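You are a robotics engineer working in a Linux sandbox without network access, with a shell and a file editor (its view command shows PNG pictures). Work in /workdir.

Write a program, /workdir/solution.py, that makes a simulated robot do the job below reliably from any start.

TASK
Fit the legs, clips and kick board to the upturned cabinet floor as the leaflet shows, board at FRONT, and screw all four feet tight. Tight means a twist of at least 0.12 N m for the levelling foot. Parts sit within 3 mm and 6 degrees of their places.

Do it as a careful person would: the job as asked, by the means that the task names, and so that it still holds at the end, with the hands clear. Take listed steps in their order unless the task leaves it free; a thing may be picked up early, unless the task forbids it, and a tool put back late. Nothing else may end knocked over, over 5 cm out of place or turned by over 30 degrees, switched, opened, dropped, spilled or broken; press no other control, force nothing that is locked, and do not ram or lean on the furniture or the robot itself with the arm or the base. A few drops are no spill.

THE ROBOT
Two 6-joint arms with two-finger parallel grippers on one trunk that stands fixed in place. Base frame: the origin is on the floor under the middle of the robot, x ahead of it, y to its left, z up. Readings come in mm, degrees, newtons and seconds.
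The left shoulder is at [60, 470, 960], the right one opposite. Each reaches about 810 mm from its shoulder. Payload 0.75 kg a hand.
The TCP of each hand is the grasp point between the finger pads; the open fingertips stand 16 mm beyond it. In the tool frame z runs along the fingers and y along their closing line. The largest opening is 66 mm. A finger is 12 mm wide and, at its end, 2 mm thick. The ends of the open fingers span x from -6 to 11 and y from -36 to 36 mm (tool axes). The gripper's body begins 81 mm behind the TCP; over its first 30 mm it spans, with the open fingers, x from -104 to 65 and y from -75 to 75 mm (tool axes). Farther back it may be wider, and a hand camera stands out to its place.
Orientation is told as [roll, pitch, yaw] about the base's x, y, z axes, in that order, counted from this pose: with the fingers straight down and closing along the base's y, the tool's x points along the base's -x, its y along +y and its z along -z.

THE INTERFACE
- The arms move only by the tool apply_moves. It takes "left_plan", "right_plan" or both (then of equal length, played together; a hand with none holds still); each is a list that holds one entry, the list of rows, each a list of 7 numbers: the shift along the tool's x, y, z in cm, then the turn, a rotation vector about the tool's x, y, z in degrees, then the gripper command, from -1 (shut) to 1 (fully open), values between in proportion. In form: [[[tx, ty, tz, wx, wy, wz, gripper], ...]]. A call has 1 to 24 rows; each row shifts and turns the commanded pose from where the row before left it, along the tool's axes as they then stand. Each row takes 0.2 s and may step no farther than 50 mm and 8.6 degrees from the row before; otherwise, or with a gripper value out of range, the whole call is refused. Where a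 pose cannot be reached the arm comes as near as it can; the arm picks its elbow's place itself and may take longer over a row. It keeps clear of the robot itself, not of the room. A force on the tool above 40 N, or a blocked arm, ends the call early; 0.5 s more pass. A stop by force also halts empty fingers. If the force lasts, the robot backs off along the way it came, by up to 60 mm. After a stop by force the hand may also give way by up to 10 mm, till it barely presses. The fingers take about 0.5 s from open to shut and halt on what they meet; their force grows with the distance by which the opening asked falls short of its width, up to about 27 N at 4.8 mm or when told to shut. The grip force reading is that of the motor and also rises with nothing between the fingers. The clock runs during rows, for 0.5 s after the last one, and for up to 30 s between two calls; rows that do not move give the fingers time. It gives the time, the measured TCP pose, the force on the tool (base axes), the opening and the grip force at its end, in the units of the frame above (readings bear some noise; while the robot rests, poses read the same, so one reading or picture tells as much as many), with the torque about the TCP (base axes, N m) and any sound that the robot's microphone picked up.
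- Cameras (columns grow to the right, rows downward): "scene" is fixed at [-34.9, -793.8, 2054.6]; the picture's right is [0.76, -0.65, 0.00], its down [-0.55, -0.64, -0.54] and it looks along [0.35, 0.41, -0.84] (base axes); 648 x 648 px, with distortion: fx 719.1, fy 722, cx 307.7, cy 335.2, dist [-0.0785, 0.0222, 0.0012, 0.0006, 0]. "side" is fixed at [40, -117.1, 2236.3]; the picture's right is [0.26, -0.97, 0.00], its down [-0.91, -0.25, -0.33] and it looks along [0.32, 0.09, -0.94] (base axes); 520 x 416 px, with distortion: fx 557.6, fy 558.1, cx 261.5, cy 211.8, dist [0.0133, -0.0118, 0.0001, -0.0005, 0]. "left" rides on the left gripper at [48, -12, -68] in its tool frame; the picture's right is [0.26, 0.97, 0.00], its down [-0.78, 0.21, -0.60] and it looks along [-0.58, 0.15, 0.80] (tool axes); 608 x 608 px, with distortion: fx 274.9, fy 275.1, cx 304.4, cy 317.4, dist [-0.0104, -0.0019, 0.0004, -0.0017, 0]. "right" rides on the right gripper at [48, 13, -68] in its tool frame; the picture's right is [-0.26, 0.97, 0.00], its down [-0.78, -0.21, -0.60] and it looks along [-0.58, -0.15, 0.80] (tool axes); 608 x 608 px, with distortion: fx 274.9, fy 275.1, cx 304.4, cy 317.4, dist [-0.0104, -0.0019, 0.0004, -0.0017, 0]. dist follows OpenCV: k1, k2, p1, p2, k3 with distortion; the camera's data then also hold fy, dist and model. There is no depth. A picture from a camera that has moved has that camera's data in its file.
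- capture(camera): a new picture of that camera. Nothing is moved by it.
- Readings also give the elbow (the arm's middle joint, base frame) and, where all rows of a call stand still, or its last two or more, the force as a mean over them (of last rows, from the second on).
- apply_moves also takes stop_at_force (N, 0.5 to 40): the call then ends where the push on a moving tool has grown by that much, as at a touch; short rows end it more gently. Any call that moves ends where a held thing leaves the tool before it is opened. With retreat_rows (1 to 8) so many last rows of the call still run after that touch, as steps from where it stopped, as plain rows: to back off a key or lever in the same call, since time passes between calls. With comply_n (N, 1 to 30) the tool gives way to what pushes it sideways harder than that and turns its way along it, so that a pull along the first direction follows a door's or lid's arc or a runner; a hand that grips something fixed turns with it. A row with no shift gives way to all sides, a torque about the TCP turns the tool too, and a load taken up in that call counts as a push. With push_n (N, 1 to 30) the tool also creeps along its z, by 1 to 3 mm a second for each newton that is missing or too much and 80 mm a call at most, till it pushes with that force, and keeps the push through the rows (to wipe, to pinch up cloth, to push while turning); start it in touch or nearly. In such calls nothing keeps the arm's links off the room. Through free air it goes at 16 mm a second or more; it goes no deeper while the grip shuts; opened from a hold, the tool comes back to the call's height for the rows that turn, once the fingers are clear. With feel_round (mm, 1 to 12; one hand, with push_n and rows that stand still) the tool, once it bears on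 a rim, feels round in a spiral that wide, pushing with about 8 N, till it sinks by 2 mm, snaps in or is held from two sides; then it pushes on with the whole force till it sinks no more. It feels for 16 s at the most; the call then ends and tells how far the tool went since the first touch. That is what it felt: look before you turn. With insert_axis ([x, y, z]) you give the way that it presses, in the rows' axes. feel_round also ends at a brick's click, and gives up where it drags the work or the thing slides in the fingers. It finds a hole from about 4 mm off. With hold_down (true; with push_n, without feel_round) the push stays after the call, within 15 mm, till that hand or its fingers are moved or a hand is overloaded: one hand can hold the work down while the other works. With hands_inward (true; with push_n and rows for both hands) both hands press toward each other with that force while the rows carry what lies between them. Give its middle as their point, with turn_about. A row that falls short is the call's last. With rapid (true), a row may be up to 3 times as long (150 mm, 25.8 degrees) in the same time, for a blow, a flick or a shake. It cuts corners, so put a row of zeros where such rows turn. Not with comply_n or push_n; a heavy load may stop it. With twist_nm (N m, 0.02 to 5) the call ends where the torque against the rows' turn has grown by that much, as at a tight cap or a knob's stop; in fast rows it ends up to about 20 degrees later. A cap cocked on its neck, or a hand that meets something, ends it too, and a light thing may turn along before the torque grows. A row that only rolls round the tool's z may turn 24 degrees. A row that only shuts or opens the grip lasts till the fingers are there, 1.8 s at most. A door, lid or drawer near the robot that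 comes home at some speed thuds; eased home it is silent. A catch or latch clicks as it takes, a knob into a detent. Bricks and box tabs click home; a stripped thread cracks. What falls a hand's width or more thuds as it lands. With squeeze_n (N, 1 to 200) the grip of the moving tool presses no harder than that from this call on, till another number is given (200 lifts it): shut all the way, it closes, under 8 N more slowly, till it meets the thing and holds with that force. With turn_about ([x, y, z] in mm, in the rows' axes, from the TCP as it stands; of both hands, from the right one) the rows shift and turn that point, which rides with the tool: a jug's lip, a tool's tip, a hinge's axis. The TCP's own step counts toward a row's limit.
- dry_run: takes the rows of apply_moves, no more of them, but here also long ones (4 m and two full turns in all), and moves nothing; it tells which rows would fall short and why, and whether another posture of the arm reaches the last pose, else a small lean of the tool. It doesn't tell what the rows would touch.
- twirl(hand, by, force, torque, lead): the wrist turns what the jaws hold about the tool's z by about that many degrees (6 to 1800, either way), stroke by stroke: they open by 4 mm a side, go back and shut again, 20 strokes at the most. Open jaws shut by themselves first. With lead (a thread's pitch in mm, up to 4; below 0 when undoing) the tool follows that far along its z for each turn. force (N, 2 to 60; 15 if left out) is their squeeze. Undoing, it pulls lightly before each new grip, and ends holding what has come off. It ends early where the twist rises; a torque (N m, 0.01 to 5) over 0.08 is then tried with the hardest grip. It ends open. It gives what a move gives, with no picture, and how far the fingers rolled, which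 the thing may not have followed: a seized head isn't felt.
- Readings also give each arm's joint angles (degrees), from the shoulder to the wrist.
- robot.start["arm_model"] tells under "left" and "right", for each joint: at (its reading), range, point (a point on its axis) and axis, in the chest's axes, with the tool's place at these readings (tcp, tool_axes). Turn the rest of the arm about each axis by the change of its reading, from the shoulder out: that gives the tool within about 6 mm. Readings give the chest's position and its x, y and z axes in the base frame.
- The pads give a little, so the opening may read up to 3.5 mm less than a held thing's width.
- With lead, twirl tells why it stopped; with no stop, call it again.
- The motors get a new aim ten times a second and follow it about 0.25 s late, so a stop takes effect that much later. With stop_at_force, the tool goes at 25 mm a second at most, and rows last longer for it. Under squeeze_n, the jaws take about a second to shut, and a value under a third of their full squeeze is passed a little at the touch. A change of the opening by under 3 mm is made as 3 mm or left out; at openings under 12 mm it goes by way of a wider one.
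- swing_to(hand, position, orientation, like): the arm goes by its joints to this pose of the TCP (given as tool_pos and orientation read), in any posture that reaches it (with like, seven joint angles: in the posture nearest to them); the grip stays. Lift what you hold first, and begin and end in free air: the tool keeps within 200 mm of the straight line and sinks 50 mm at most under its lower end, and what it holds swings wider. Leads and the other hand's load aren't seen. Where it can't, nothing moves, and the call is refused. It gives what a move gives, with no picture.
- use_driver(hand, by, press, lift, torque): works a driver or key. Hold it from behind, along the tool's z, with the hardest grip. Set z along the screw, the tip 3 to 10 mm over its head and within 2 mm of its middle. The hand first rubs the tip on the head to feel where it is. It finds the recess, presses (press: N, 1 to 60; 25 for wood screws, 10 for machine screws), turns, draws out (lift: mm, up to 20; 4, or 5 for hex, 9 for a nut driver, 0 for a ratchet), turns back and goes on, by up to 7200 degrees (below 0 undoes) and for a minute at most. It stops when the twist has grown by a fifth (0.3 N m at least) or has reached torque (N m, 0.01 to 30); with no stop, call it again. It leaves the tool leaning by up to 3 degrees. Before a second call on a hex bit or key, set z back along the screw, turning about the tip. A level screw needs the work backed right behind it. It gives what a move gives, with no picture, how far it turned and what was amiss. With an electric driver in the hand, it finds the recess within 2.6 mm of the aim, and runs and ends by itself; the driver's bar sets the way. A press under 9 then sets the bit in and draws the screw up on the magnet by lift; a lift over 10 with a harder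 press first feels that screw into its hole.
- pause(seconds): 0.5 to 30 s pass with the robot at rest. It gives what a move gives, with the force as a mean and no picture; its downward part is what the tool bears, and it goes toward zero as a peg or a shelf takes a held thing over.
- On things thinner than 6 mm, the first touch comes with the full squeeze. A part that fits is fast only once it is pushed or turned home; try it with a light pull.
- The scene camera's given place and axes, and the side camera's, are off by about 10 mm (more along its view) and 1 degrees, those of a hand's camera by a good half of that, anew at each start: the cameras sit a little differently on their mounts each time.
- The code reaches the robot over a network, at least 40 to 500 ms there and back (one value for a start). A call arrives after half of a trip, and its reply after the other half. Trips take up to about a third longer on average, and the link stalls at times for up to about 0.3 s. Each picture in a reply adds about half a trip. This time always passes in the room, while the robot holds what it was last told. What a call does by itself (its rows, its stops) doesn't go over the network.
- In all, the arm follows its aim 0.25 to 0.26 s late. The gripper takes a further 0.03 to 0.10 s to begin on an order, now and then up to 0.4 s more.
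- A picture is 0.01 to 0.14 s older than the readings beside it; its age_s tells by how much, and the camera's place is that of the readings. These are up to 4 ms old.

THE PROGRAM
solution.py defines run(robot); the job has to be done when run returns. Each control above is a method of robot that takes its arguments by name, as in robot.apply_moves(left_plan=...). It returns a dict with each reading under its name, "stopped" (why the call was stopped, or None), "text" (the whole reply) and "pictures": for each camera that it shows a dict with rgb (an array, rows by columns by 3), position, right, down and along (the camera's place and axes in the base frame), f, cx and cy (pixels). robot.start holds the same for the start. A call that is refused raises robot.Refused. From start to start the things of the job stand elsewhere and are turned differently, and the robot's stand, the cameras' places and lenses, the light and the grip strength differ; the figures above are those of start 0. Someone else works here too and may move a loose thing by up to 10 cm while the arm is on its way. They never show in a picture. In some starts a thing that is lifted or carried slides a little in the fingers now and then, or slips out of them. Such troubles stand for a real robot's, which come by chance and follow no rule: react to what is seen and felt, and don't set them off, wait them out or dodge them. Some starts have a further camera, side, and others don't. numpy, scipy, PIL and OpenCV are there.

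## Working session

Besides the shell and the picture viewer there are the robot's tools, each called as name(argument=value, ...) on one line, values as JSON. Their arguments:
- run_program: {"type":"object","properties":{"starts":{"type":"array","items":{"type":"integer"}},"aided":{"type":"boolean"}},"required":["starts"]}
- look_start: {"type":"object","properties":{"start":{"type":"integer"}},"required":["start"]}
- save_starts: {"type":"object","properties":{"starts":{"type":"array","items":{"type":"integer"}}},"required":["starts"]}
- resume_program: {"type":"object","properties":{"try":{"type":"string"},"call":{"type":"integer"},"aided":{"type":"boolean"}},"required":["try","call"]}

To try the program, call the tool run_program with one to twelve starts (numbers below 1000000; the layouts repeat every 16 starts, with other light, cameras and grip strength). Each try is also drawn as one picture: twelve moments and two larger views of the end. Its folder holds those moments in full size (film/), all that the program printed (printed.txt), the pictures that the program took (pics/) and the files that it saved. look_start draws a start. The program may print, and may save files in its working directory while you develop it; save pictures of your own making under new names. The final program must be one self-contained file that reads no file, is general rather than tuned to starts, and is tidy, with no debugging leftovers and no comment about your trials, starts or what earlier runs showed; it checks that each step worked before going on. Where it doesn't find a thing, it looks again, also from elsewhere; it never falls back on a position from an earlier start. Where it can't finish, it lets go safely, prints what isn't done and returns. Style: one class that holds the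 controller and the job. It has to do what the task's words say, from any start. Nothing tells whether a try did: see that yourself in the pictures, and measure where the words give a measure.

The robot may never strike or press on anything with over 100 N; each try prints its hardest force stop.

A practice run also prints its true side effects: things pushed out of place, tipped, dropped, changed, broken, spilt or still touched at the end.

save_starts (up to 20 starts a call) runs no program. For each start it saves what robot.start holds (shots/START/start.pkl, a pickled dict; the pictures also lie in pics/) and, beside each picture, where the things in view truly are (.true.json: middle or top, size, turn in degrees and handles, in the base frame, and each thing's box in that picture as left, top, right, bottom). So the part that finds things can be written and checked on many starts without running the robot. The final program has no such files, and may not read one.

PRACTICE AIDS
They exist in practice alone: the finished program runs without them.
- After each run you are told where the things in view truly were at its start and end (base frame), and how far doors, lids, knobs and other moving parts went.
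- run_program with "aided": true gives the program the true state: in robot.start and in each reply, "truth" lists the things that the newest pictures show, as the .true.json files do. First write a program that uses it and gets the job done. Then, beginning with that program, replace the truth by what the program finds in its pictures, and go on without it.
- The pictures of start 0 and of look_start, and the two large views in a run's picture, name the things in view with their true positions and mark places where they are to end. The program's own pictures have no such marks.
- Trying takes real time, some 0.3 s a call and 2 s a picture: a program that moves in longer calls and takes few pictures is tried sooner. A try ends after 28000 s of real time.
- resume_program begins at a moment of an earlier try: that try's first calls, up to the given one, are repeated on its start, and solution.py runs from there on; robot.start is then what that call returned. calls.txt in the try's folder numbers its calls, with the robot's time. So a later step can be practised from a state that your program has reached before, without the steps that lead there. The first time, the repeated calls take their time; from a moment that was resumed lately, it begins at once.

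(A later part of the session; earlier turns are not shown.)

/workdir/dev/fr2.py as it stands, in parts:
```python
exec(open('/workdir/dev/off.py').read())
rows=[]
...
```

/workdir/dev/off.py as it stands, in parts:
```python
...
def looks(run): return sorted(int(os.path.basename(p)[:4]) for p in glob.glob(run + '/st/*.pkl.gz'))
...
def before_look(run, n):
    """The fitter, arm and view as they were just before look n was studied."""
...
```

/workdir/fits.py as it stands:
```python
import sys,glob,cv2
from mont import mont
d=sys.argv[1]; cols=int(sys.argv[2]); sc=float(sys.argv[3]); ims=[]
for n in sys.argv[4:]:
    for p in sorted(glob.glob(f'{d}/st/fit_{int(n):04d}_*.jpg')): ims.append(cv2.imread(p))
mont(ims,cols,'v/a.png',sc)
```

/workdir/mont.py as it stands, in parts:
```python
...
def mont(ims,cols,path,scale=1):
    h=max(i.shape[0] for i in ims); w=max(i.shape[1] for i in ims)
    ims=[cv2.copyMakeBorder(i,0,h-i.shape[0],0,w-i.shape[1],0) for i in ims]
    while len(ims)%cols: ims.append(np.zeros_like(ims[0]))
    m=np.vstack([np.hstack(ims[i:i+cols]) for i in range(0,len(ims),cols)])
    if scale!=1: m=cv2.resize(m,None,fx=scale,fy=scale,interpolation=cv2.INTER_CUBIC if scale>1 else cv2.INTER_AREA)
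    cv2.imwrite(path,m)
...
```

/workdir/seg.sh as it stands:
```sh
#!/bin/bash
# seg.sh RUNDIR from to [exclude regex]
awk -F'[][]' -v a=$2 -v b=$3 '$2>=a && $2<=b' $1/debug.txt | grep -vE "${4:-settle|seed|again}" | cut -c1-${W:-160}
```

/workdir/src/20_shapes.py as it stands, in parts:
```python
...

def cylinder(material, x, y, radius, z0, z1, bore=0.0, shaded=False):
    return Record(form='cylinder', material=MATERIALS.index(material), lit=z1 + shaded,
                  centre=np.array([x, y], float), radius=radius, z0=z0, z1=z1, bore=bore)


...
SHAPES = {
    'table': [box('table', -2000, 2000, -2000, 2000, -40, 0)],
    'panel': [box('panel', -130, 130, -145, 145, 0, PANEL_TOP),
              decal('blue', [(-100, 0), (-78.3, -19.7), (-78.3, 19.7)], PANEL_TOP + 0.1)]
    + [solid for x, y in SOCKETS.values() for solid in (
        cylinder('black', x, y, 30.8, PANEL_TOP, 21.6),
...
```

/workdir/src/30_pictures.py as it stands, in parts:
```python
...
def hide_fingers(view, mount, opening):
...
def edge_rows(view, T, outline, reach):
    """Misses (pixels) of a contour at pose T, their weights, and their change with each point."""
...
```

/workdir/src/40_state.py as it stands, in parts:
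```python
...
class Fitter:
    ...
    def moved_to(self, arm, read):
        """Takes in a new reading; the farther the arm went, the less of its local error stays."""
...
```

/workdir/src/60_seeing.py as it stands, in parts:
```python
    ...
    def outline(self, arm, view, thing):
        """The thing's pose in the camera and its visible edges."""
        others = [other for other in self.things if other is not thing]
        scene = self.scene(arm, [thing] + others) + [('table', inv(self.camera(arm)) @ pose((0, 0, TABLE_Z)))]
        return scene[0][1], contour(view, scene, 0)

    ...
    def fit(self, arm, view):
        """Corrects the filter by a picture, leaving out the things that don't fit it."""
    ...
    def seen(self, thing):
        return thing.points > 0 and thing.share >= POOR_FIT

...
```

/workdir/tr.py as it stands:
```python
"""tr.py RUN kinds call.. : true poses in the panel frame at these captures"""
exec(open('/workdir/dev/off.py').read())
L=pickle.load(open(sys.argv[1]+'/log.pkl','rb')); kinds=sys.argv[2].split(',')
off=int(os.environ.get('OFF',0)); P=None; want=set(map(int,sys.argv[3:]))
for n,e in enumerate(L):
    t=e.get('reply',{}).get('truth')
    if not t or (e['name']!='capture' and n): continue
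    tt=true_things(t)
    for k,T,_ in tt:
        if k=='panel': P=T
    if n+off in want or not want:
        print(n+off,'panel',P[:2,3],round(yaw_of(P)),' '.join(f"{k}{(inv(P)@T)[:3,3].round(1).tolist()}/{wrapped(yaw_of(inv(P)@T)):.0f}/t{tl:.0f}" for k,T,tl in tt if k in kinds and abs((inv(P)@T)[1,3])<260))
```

```bash
cd /workdir && python3 fits.py runs/015_start2 3 0.62 216 223 226 239 242 247; W=170 ./seg.sh runs/015_start3 280 293 'seed|settle|again';  python3 tr.py runs/015_start3 board,clip 281 284 286
```

```text
[281]   look 281 left 2.0s pa0:0.86/93 bo1H:0.40/87 re2:0.55/60 cl4:0.85/135 le7:0.67/24
[281]        in hand [ -11.6     5.18   76.69 -123.57  122.85  -15.58]
[281]    like 7.48
[281] CHECKPOINT held_front_board call 281 time 485.4
[284]   look 284 left 0.6s pa0:0.91/67 bo1H:0.35/97 cl5:0.48/31
[284]        in hand [ -11.57    5.05   76.64 -123.61  122.72  -15.55]
[286]   look 286 left 0.8s pa0:0.89/65 bo1H:0.30/98? cl5:0.31/49?
[286]        in hand [ -11.57    5.05   76.64 -123.61  122.72  -15.55]
[293] SETBACK the hand is held up
281 panel [565.  48.] 1 clip[-57.4, 104.2, 42.0]/0/t0 clip[-57.1, -105.8, 42.0]/0/t0 board[-66.3, 211.9, 21.0]/-84/t1
284 panel [565.  48.] 1 clip[-59.4, 104.3, 43.0]/0/t11 clip[-58.1, -105.8, 43.0]/0/t10 board[-110.9, -5.3, 52.0]/1/t4
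286 panel [565.  48.] 1 clip[-59.4, 104.5, 43.0]/1/t13 clip[-59.1, -105.6, 43.0]/1/t13 board[-110.9, -6.3, 51.0]/1/t4
```

View /workdir/v/a.png

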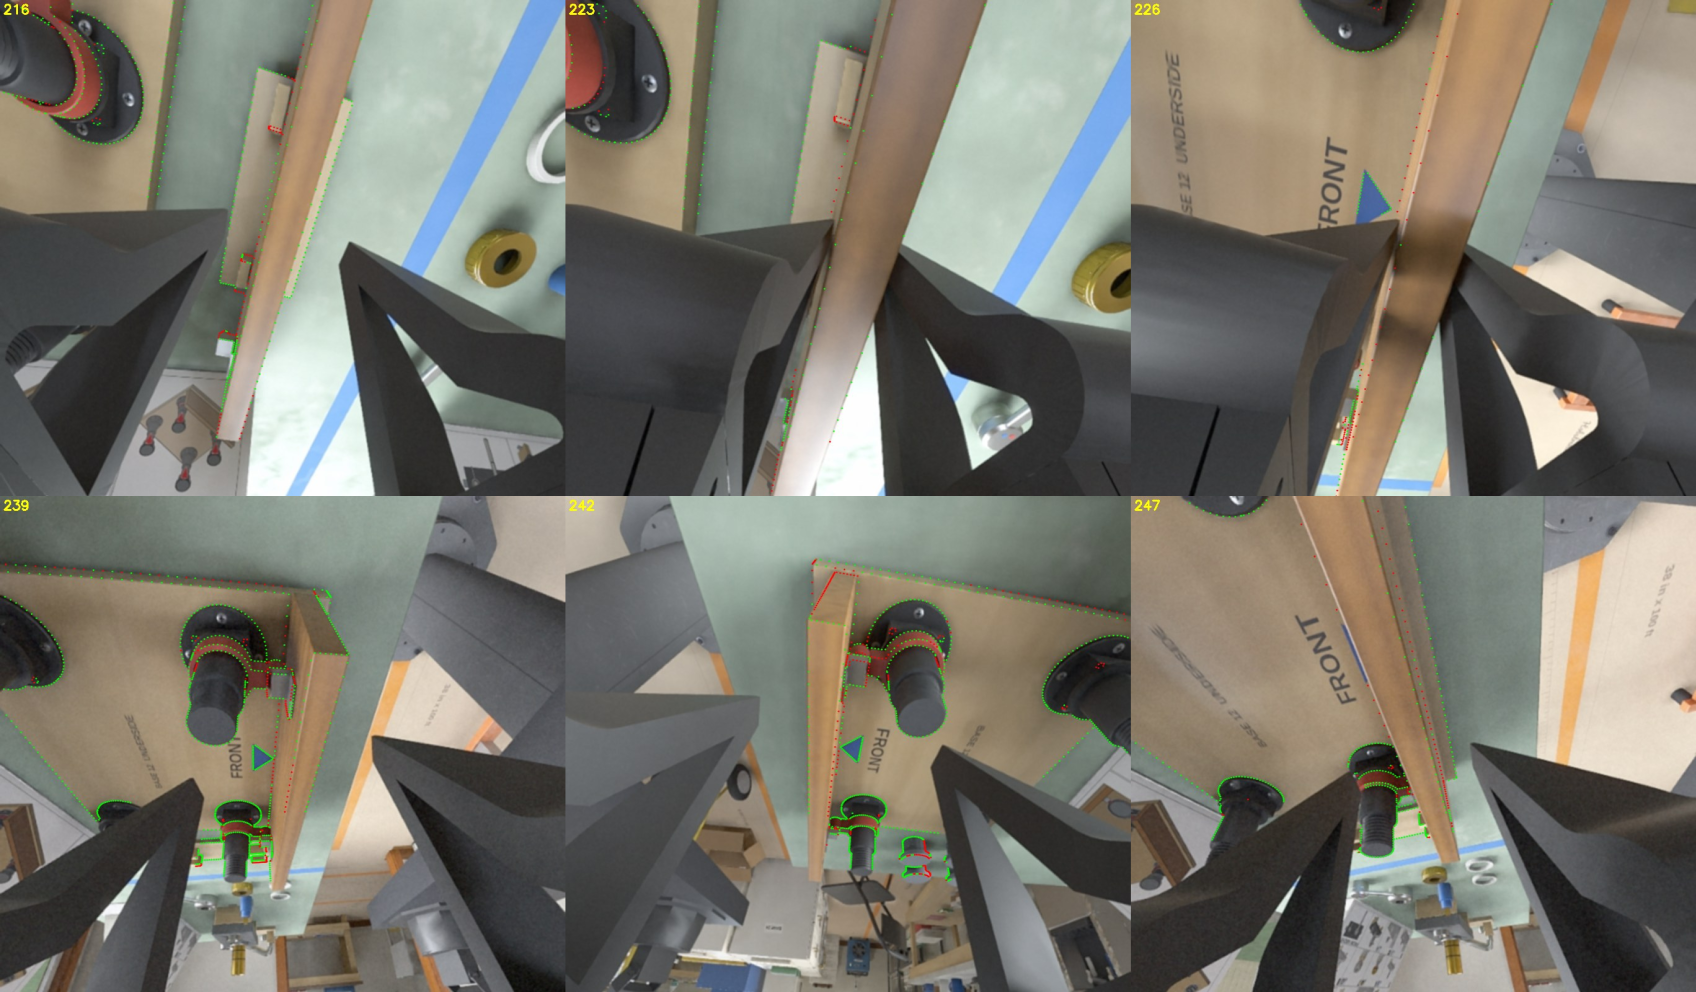

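```bash
cd /workdir && cat > dev/res.py <<'E'
exec(open('/workdir/dev/off.py').read())
acc={}
step=int(os.environ.get('STEP',3))
for run in sys.argv[1:]:
  for n in looks(run)[::step]:
    f,arm,view=before_look(run,n)
    if not f.things: continue
    f.moved_to(arm,view.read); hide_fingers(view,arm.mount,view.opening); f.fit(arm,view)
    for t in f.things:
        if t.kind in('panel','rest','board') or not f.seen(t): continue
        T,o=f.outline(arm,view,t)
        if len(o.points)<20 or np.linalg.norm(T[:3,3])>170: continue
        r=edge_rows(view,T,o,3.5); J=r.slope@T[:3,:3]
        for p,j,m,w,ok in zip(o.points,J,r.miss,r.weight,r.fits):
            rad=np.hypot(*p[:2]); zs=[z for s in SHAPES[t.kind] if s.form=='cylinder' for z in(s.z0,s.z1)]
            arc=np.isclose(p[2],zs).any()
            if t.kind=='clip' and p[0]<-20.3: rad=np.hypot(p[0]+36,p[1]); u=np.r_[(p[:2]+(36,0))/rad,0]
            else: u=np.r_[p[:2]/rad,0]
            if not np.isclose(rad,[x for s in SHAPES[t.kind] if s.form=='cylinder' for x in (s.radius,s.bore)]).any(): continue
            acc.setdefault((t.kind,round(rad,2),round(p[2],1) if arc else -1),[]).append((j@u,j[2],m,w,ok))
for k,v in sorted(acc.items()):
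    v=np.array(v)
    if len(v)<40: continue
    A=v[:,:2] if k[2]>=0 else v[:,:1]; w=v[:,3]; x=np.linalg.solve(A.T@(A*w[:,None])+1e-6*np.eye(A.shape[1]),-A.T@(w*v[:,2]))
    print(k,len(v),'fits %.2f'%v[:,4].mean(),'weak %.2f'%(v[:,3]<0.15).mean(),'dr,dz',x)
E
STEP=4 python3 dev/res.py runs/015_start0 runs/015_start3
```

```text
('clip', np.float64(3.8), np.float64(14.0)) 151 fits 0.44 weak 0.47 dr,dz [ 0.09 -0.25]
('clip', np.float64(7.6), -1) 113 fits 0.93 weak 0.02 dr,dz [0.08]
('clip', np.float64(7.6), np.float64(0.0)) 150 fits 0.89 weak 0.05 dr,dz [0.01 0.01]
('clip', np.float64(7.6), np.float64(14.0)) 170 fits 0.85 weak 0.08 dr,dz [-0.04  0.06]
('clip', np.float64(16.8), np.float64(0.0)) 140 fits 0.84 weak 0.01 dr,dz [0.04 0.38]
('clip', np.float64(16.8), np.float64(14.0)) 546 fits 0.91 weak 0.02 dr,dz [ 0.1 -0. ]
('clip', np.float64(20.2), -1) 186 fits 0.80 weak 0.03 dr,dz [0.14]
('clip', np.float64(20.2), np.float64(0.0)) 307 fits 0.96 weak 0.00 dr,dz [0.06 0.12]
('clip', np.float64(20.2), np.float64(14.0)) 532 fits 0.78 weak 0.14 dr,dz [ 0.   -0.11]
('foot', np.float64(18.7), -1) 760 fits 0.41 weak 0.19 dr,dz [0.19]
('foot', np.float64(18.7), np.float64(0.0)) 554 fits 0.66 weak 0.22 dr,dz [0.04 0.24]
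('foot', np.float64(24.1), np.float64(36.0)) 2063 fits 0.73 weak 0.14 dr,dz [-0.06  0.01]
('foot', np.float64(25.85), -1) 183 fits 0.81 weak 0.14 dr,dz [0.03]
('foot', np.float64(25.85), np.float64(28.0)) 544 fits 0.47 weak 0.32 dr,dz [ 0.02 -0.59]
('foot', np.float64(25.85), np.float64(34.5)) 561 fits 0.78 weak 0.16 dr,dz [-0.   -0.13]
('leg', np.float64(12.75), -1) 319 fits 0.72 weak 0.17 dr,dz [-0.04]
('leg', np.float64(12.75), np.float64(85.6)) 235 fits 0.63 weak 0.30 dr,dz [-0.04 -0.03]
('leg', np.float64(15.85), -1) 732 fits 0.93 weak 0.04 dr,dz [0.02]
('leg', np.float64(15.85), np.float64(59.7)) 98 fits 0.69 weak 0.13 dr,dz [-0.11 -0.18]
('leg', np.float64(21.9), -1) 67 fits 0.52 weak 0.37 dr,dz [0.09]
('leg', np.float64(21.9), np.float64(16.0)) 210 fits 0.75 weak 0.19 dr,dz [0.03 0.01]
('leg', np.float64(21.9), np.float64(20.0)) 395 fits 0.81 weak 0.16 dr,dz [0.05 0.09]
```

```bash
cd /workdir && for s in 0 1 2 3; do grep -E "seed" runs/015_start$s/debug.txt | awk -F'[][]' '$2>26' | awk '{if ($(NF-1)>0.55 && $NF>=50) print}' | head -8; echo; done; W=200 ./seg.sh runs/015_start0 546 560 'settle|again|seed';  W=200 ./seg.sh runs/015_start3 345 352 'settle|again|seed'; W=200 ./seg.sh runs/015_start2 208 210 'settle|again|seed'; W=200 ./seg.sh runs/015_start3 838 858 'again|seed|in hand'
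```

```text
[29]     seed leg [ 485. -571.] 0.78 86
[560]     seed foot [377.  83.] 0.86 92



[354]     seed foot [389. -58.] 0.84 91

[547]   look 547 right 0.7s bo1:1.00/43 re2:0.67/64 fo12H:0.66/82 le13:0.01/0?
[547]        in hand [  24.63    0.42   25.35   12.55 -139.06   -3.96]
[549]    pressed [1.58 0.47 0.65] [-1.6, -3.0, 6.5]
[552]   look 552 right 0.6s bo1:1.00/47 re2:0.62/194 fo12:0.79/99 le13:0.01/0?
[552] plan front left foot [379.57  83.93 749.76] left 0.73 tilt 20.0 z 36.9 None
[556]   look 556 left 1.4s pa0:0.87/31 re2:0.71/84 fo6:0.65/66 fo11:0.81/67 fo12:0.45/94 le13:0.01/0?
[556] SETBACK a foot is not where it was
[558] search ['foot']
[560]   look 560 left 1.1s pa0:0.92/225 bo1:0.99/146 re2:0.83/321 le7:0.81/31 le9:0.99/69 fo11:0.72/105 le12:0.01/0? fo13:0.86/92
[560] plan front left foot [378.91  83.82 750.  ] left 0.74 tilt 20.0 z 36.9 None
[346]   look 346 right 0.8s pa0:0.92/39 bo1:1.00/44 fo11:0.67/117
[346] plan rear left foot [390.99 -58.4  750.12] left 1.77 tilt 30.0 z 37.08 None
[349]   look 349 left 2.6s pa0:0.68/50 bo1:1.00/55 fo6:0.91/54 fo11:0.28/113? fo12:0.70/63
[349] SETBACK a foot is not where it was
[351] search ['foot']
[210]   look 210 left 4.1s pa0:0.97/173 re2:1.00/34 cl4:0.76/136 le5:0.63/43 le6:0.71/73 fo9:0.55/73 fo10:0.79/52 fo11:0.31/51? fo12:0.69/75
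[210]    offset front left clip [ 0.05  0.01  1.07 -0.82 -0.62  0.67] 0.76 136
[210] CHECKPOINT front_left_clip call 210 time 377.9
[210] search ['foot']
[838]    settle [0.87 1.26 0.28]
[839]    settle [1.9  0.78 0.25]
[840]    settle [5.49 6.25 0.78]
[841] SETBACK the hand is held up
[843]   look 843 right 1.6s pa0:0.92/158 bo1:0.91/34 fo6:0.76/96 le8:1.00/42 fo11H:0.72/82
[843]    settle [4.75 7.61 1.33]
[844]    settle [2.41 3.81 0.71]
[845]    settle [ 6.28 -2.51  1.08]
[846]    settle [3.76 4.9  0.63]
[847]    settle [3.02 0.85 0.59]
[848]    settle [7.28 6.71 1.32]
[849]    settle [ 5.28 -1.45  0.64]
[850] SETBACK the hand is held up
[852]   look 852 right 0.4s pa0:0.91/156 bo1:0.93/28 fo6:0.69/95 le8:1.00/41 fo11H:0.73/83
[852]    settle [7.29 8.97 0.82]
[853]    settle [ 2.21 -0.62  0.38]
[854]    settle [ 2.41 -1.74  0.36]
[855]    settle [ 0.39 -1.03  0.26]
[856]    pressed [11.93  6.58  2.19] [-4.1, -4.2, 8.7]
[857]    pressed [4.93 5.62 1.38] [9.2, 8.8, 2.2]
[857] SETBACK a foot does not come down
```

```bash
cd /workdir && python3 - <<'E'
import cv2
from mont import mont
mont([cv2.imread(f'runs/015_start{s}/st/fit_{n:04d}_0.jpg') for s,n in((0,29),(0,556),(3,346),(3,349),(2,210),(0,560))],3,'v/a.png',0.62)
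E
python3 tr.py runs/015_start3 foot 346 349 354 | cut -c1-200
```

```text
346 panel [566.  48.] 1 foot[-9.7, -209.9, 0.0]/14/t0 foot[-183.8, -99.8, 0.0]/17/t0 foot[86.1, -225.5, 0.0]/-3/t0
349 panel [566.  48.] 1 foot[-9.7, -209.9, 0.0]/14/t0 foot[-183.8, -99.8, 0.0]/17/t0 foot[86.1, -225.5, 0.0]/-3/t0
354 panel [566.  48.] 1 foot[-9.7, -209.9, 0.0]/14/t0 foot[-183.8, -99.8, 0.0]/17/t0 foot[86.1, -225.5, 0.0]/-3/t0
```

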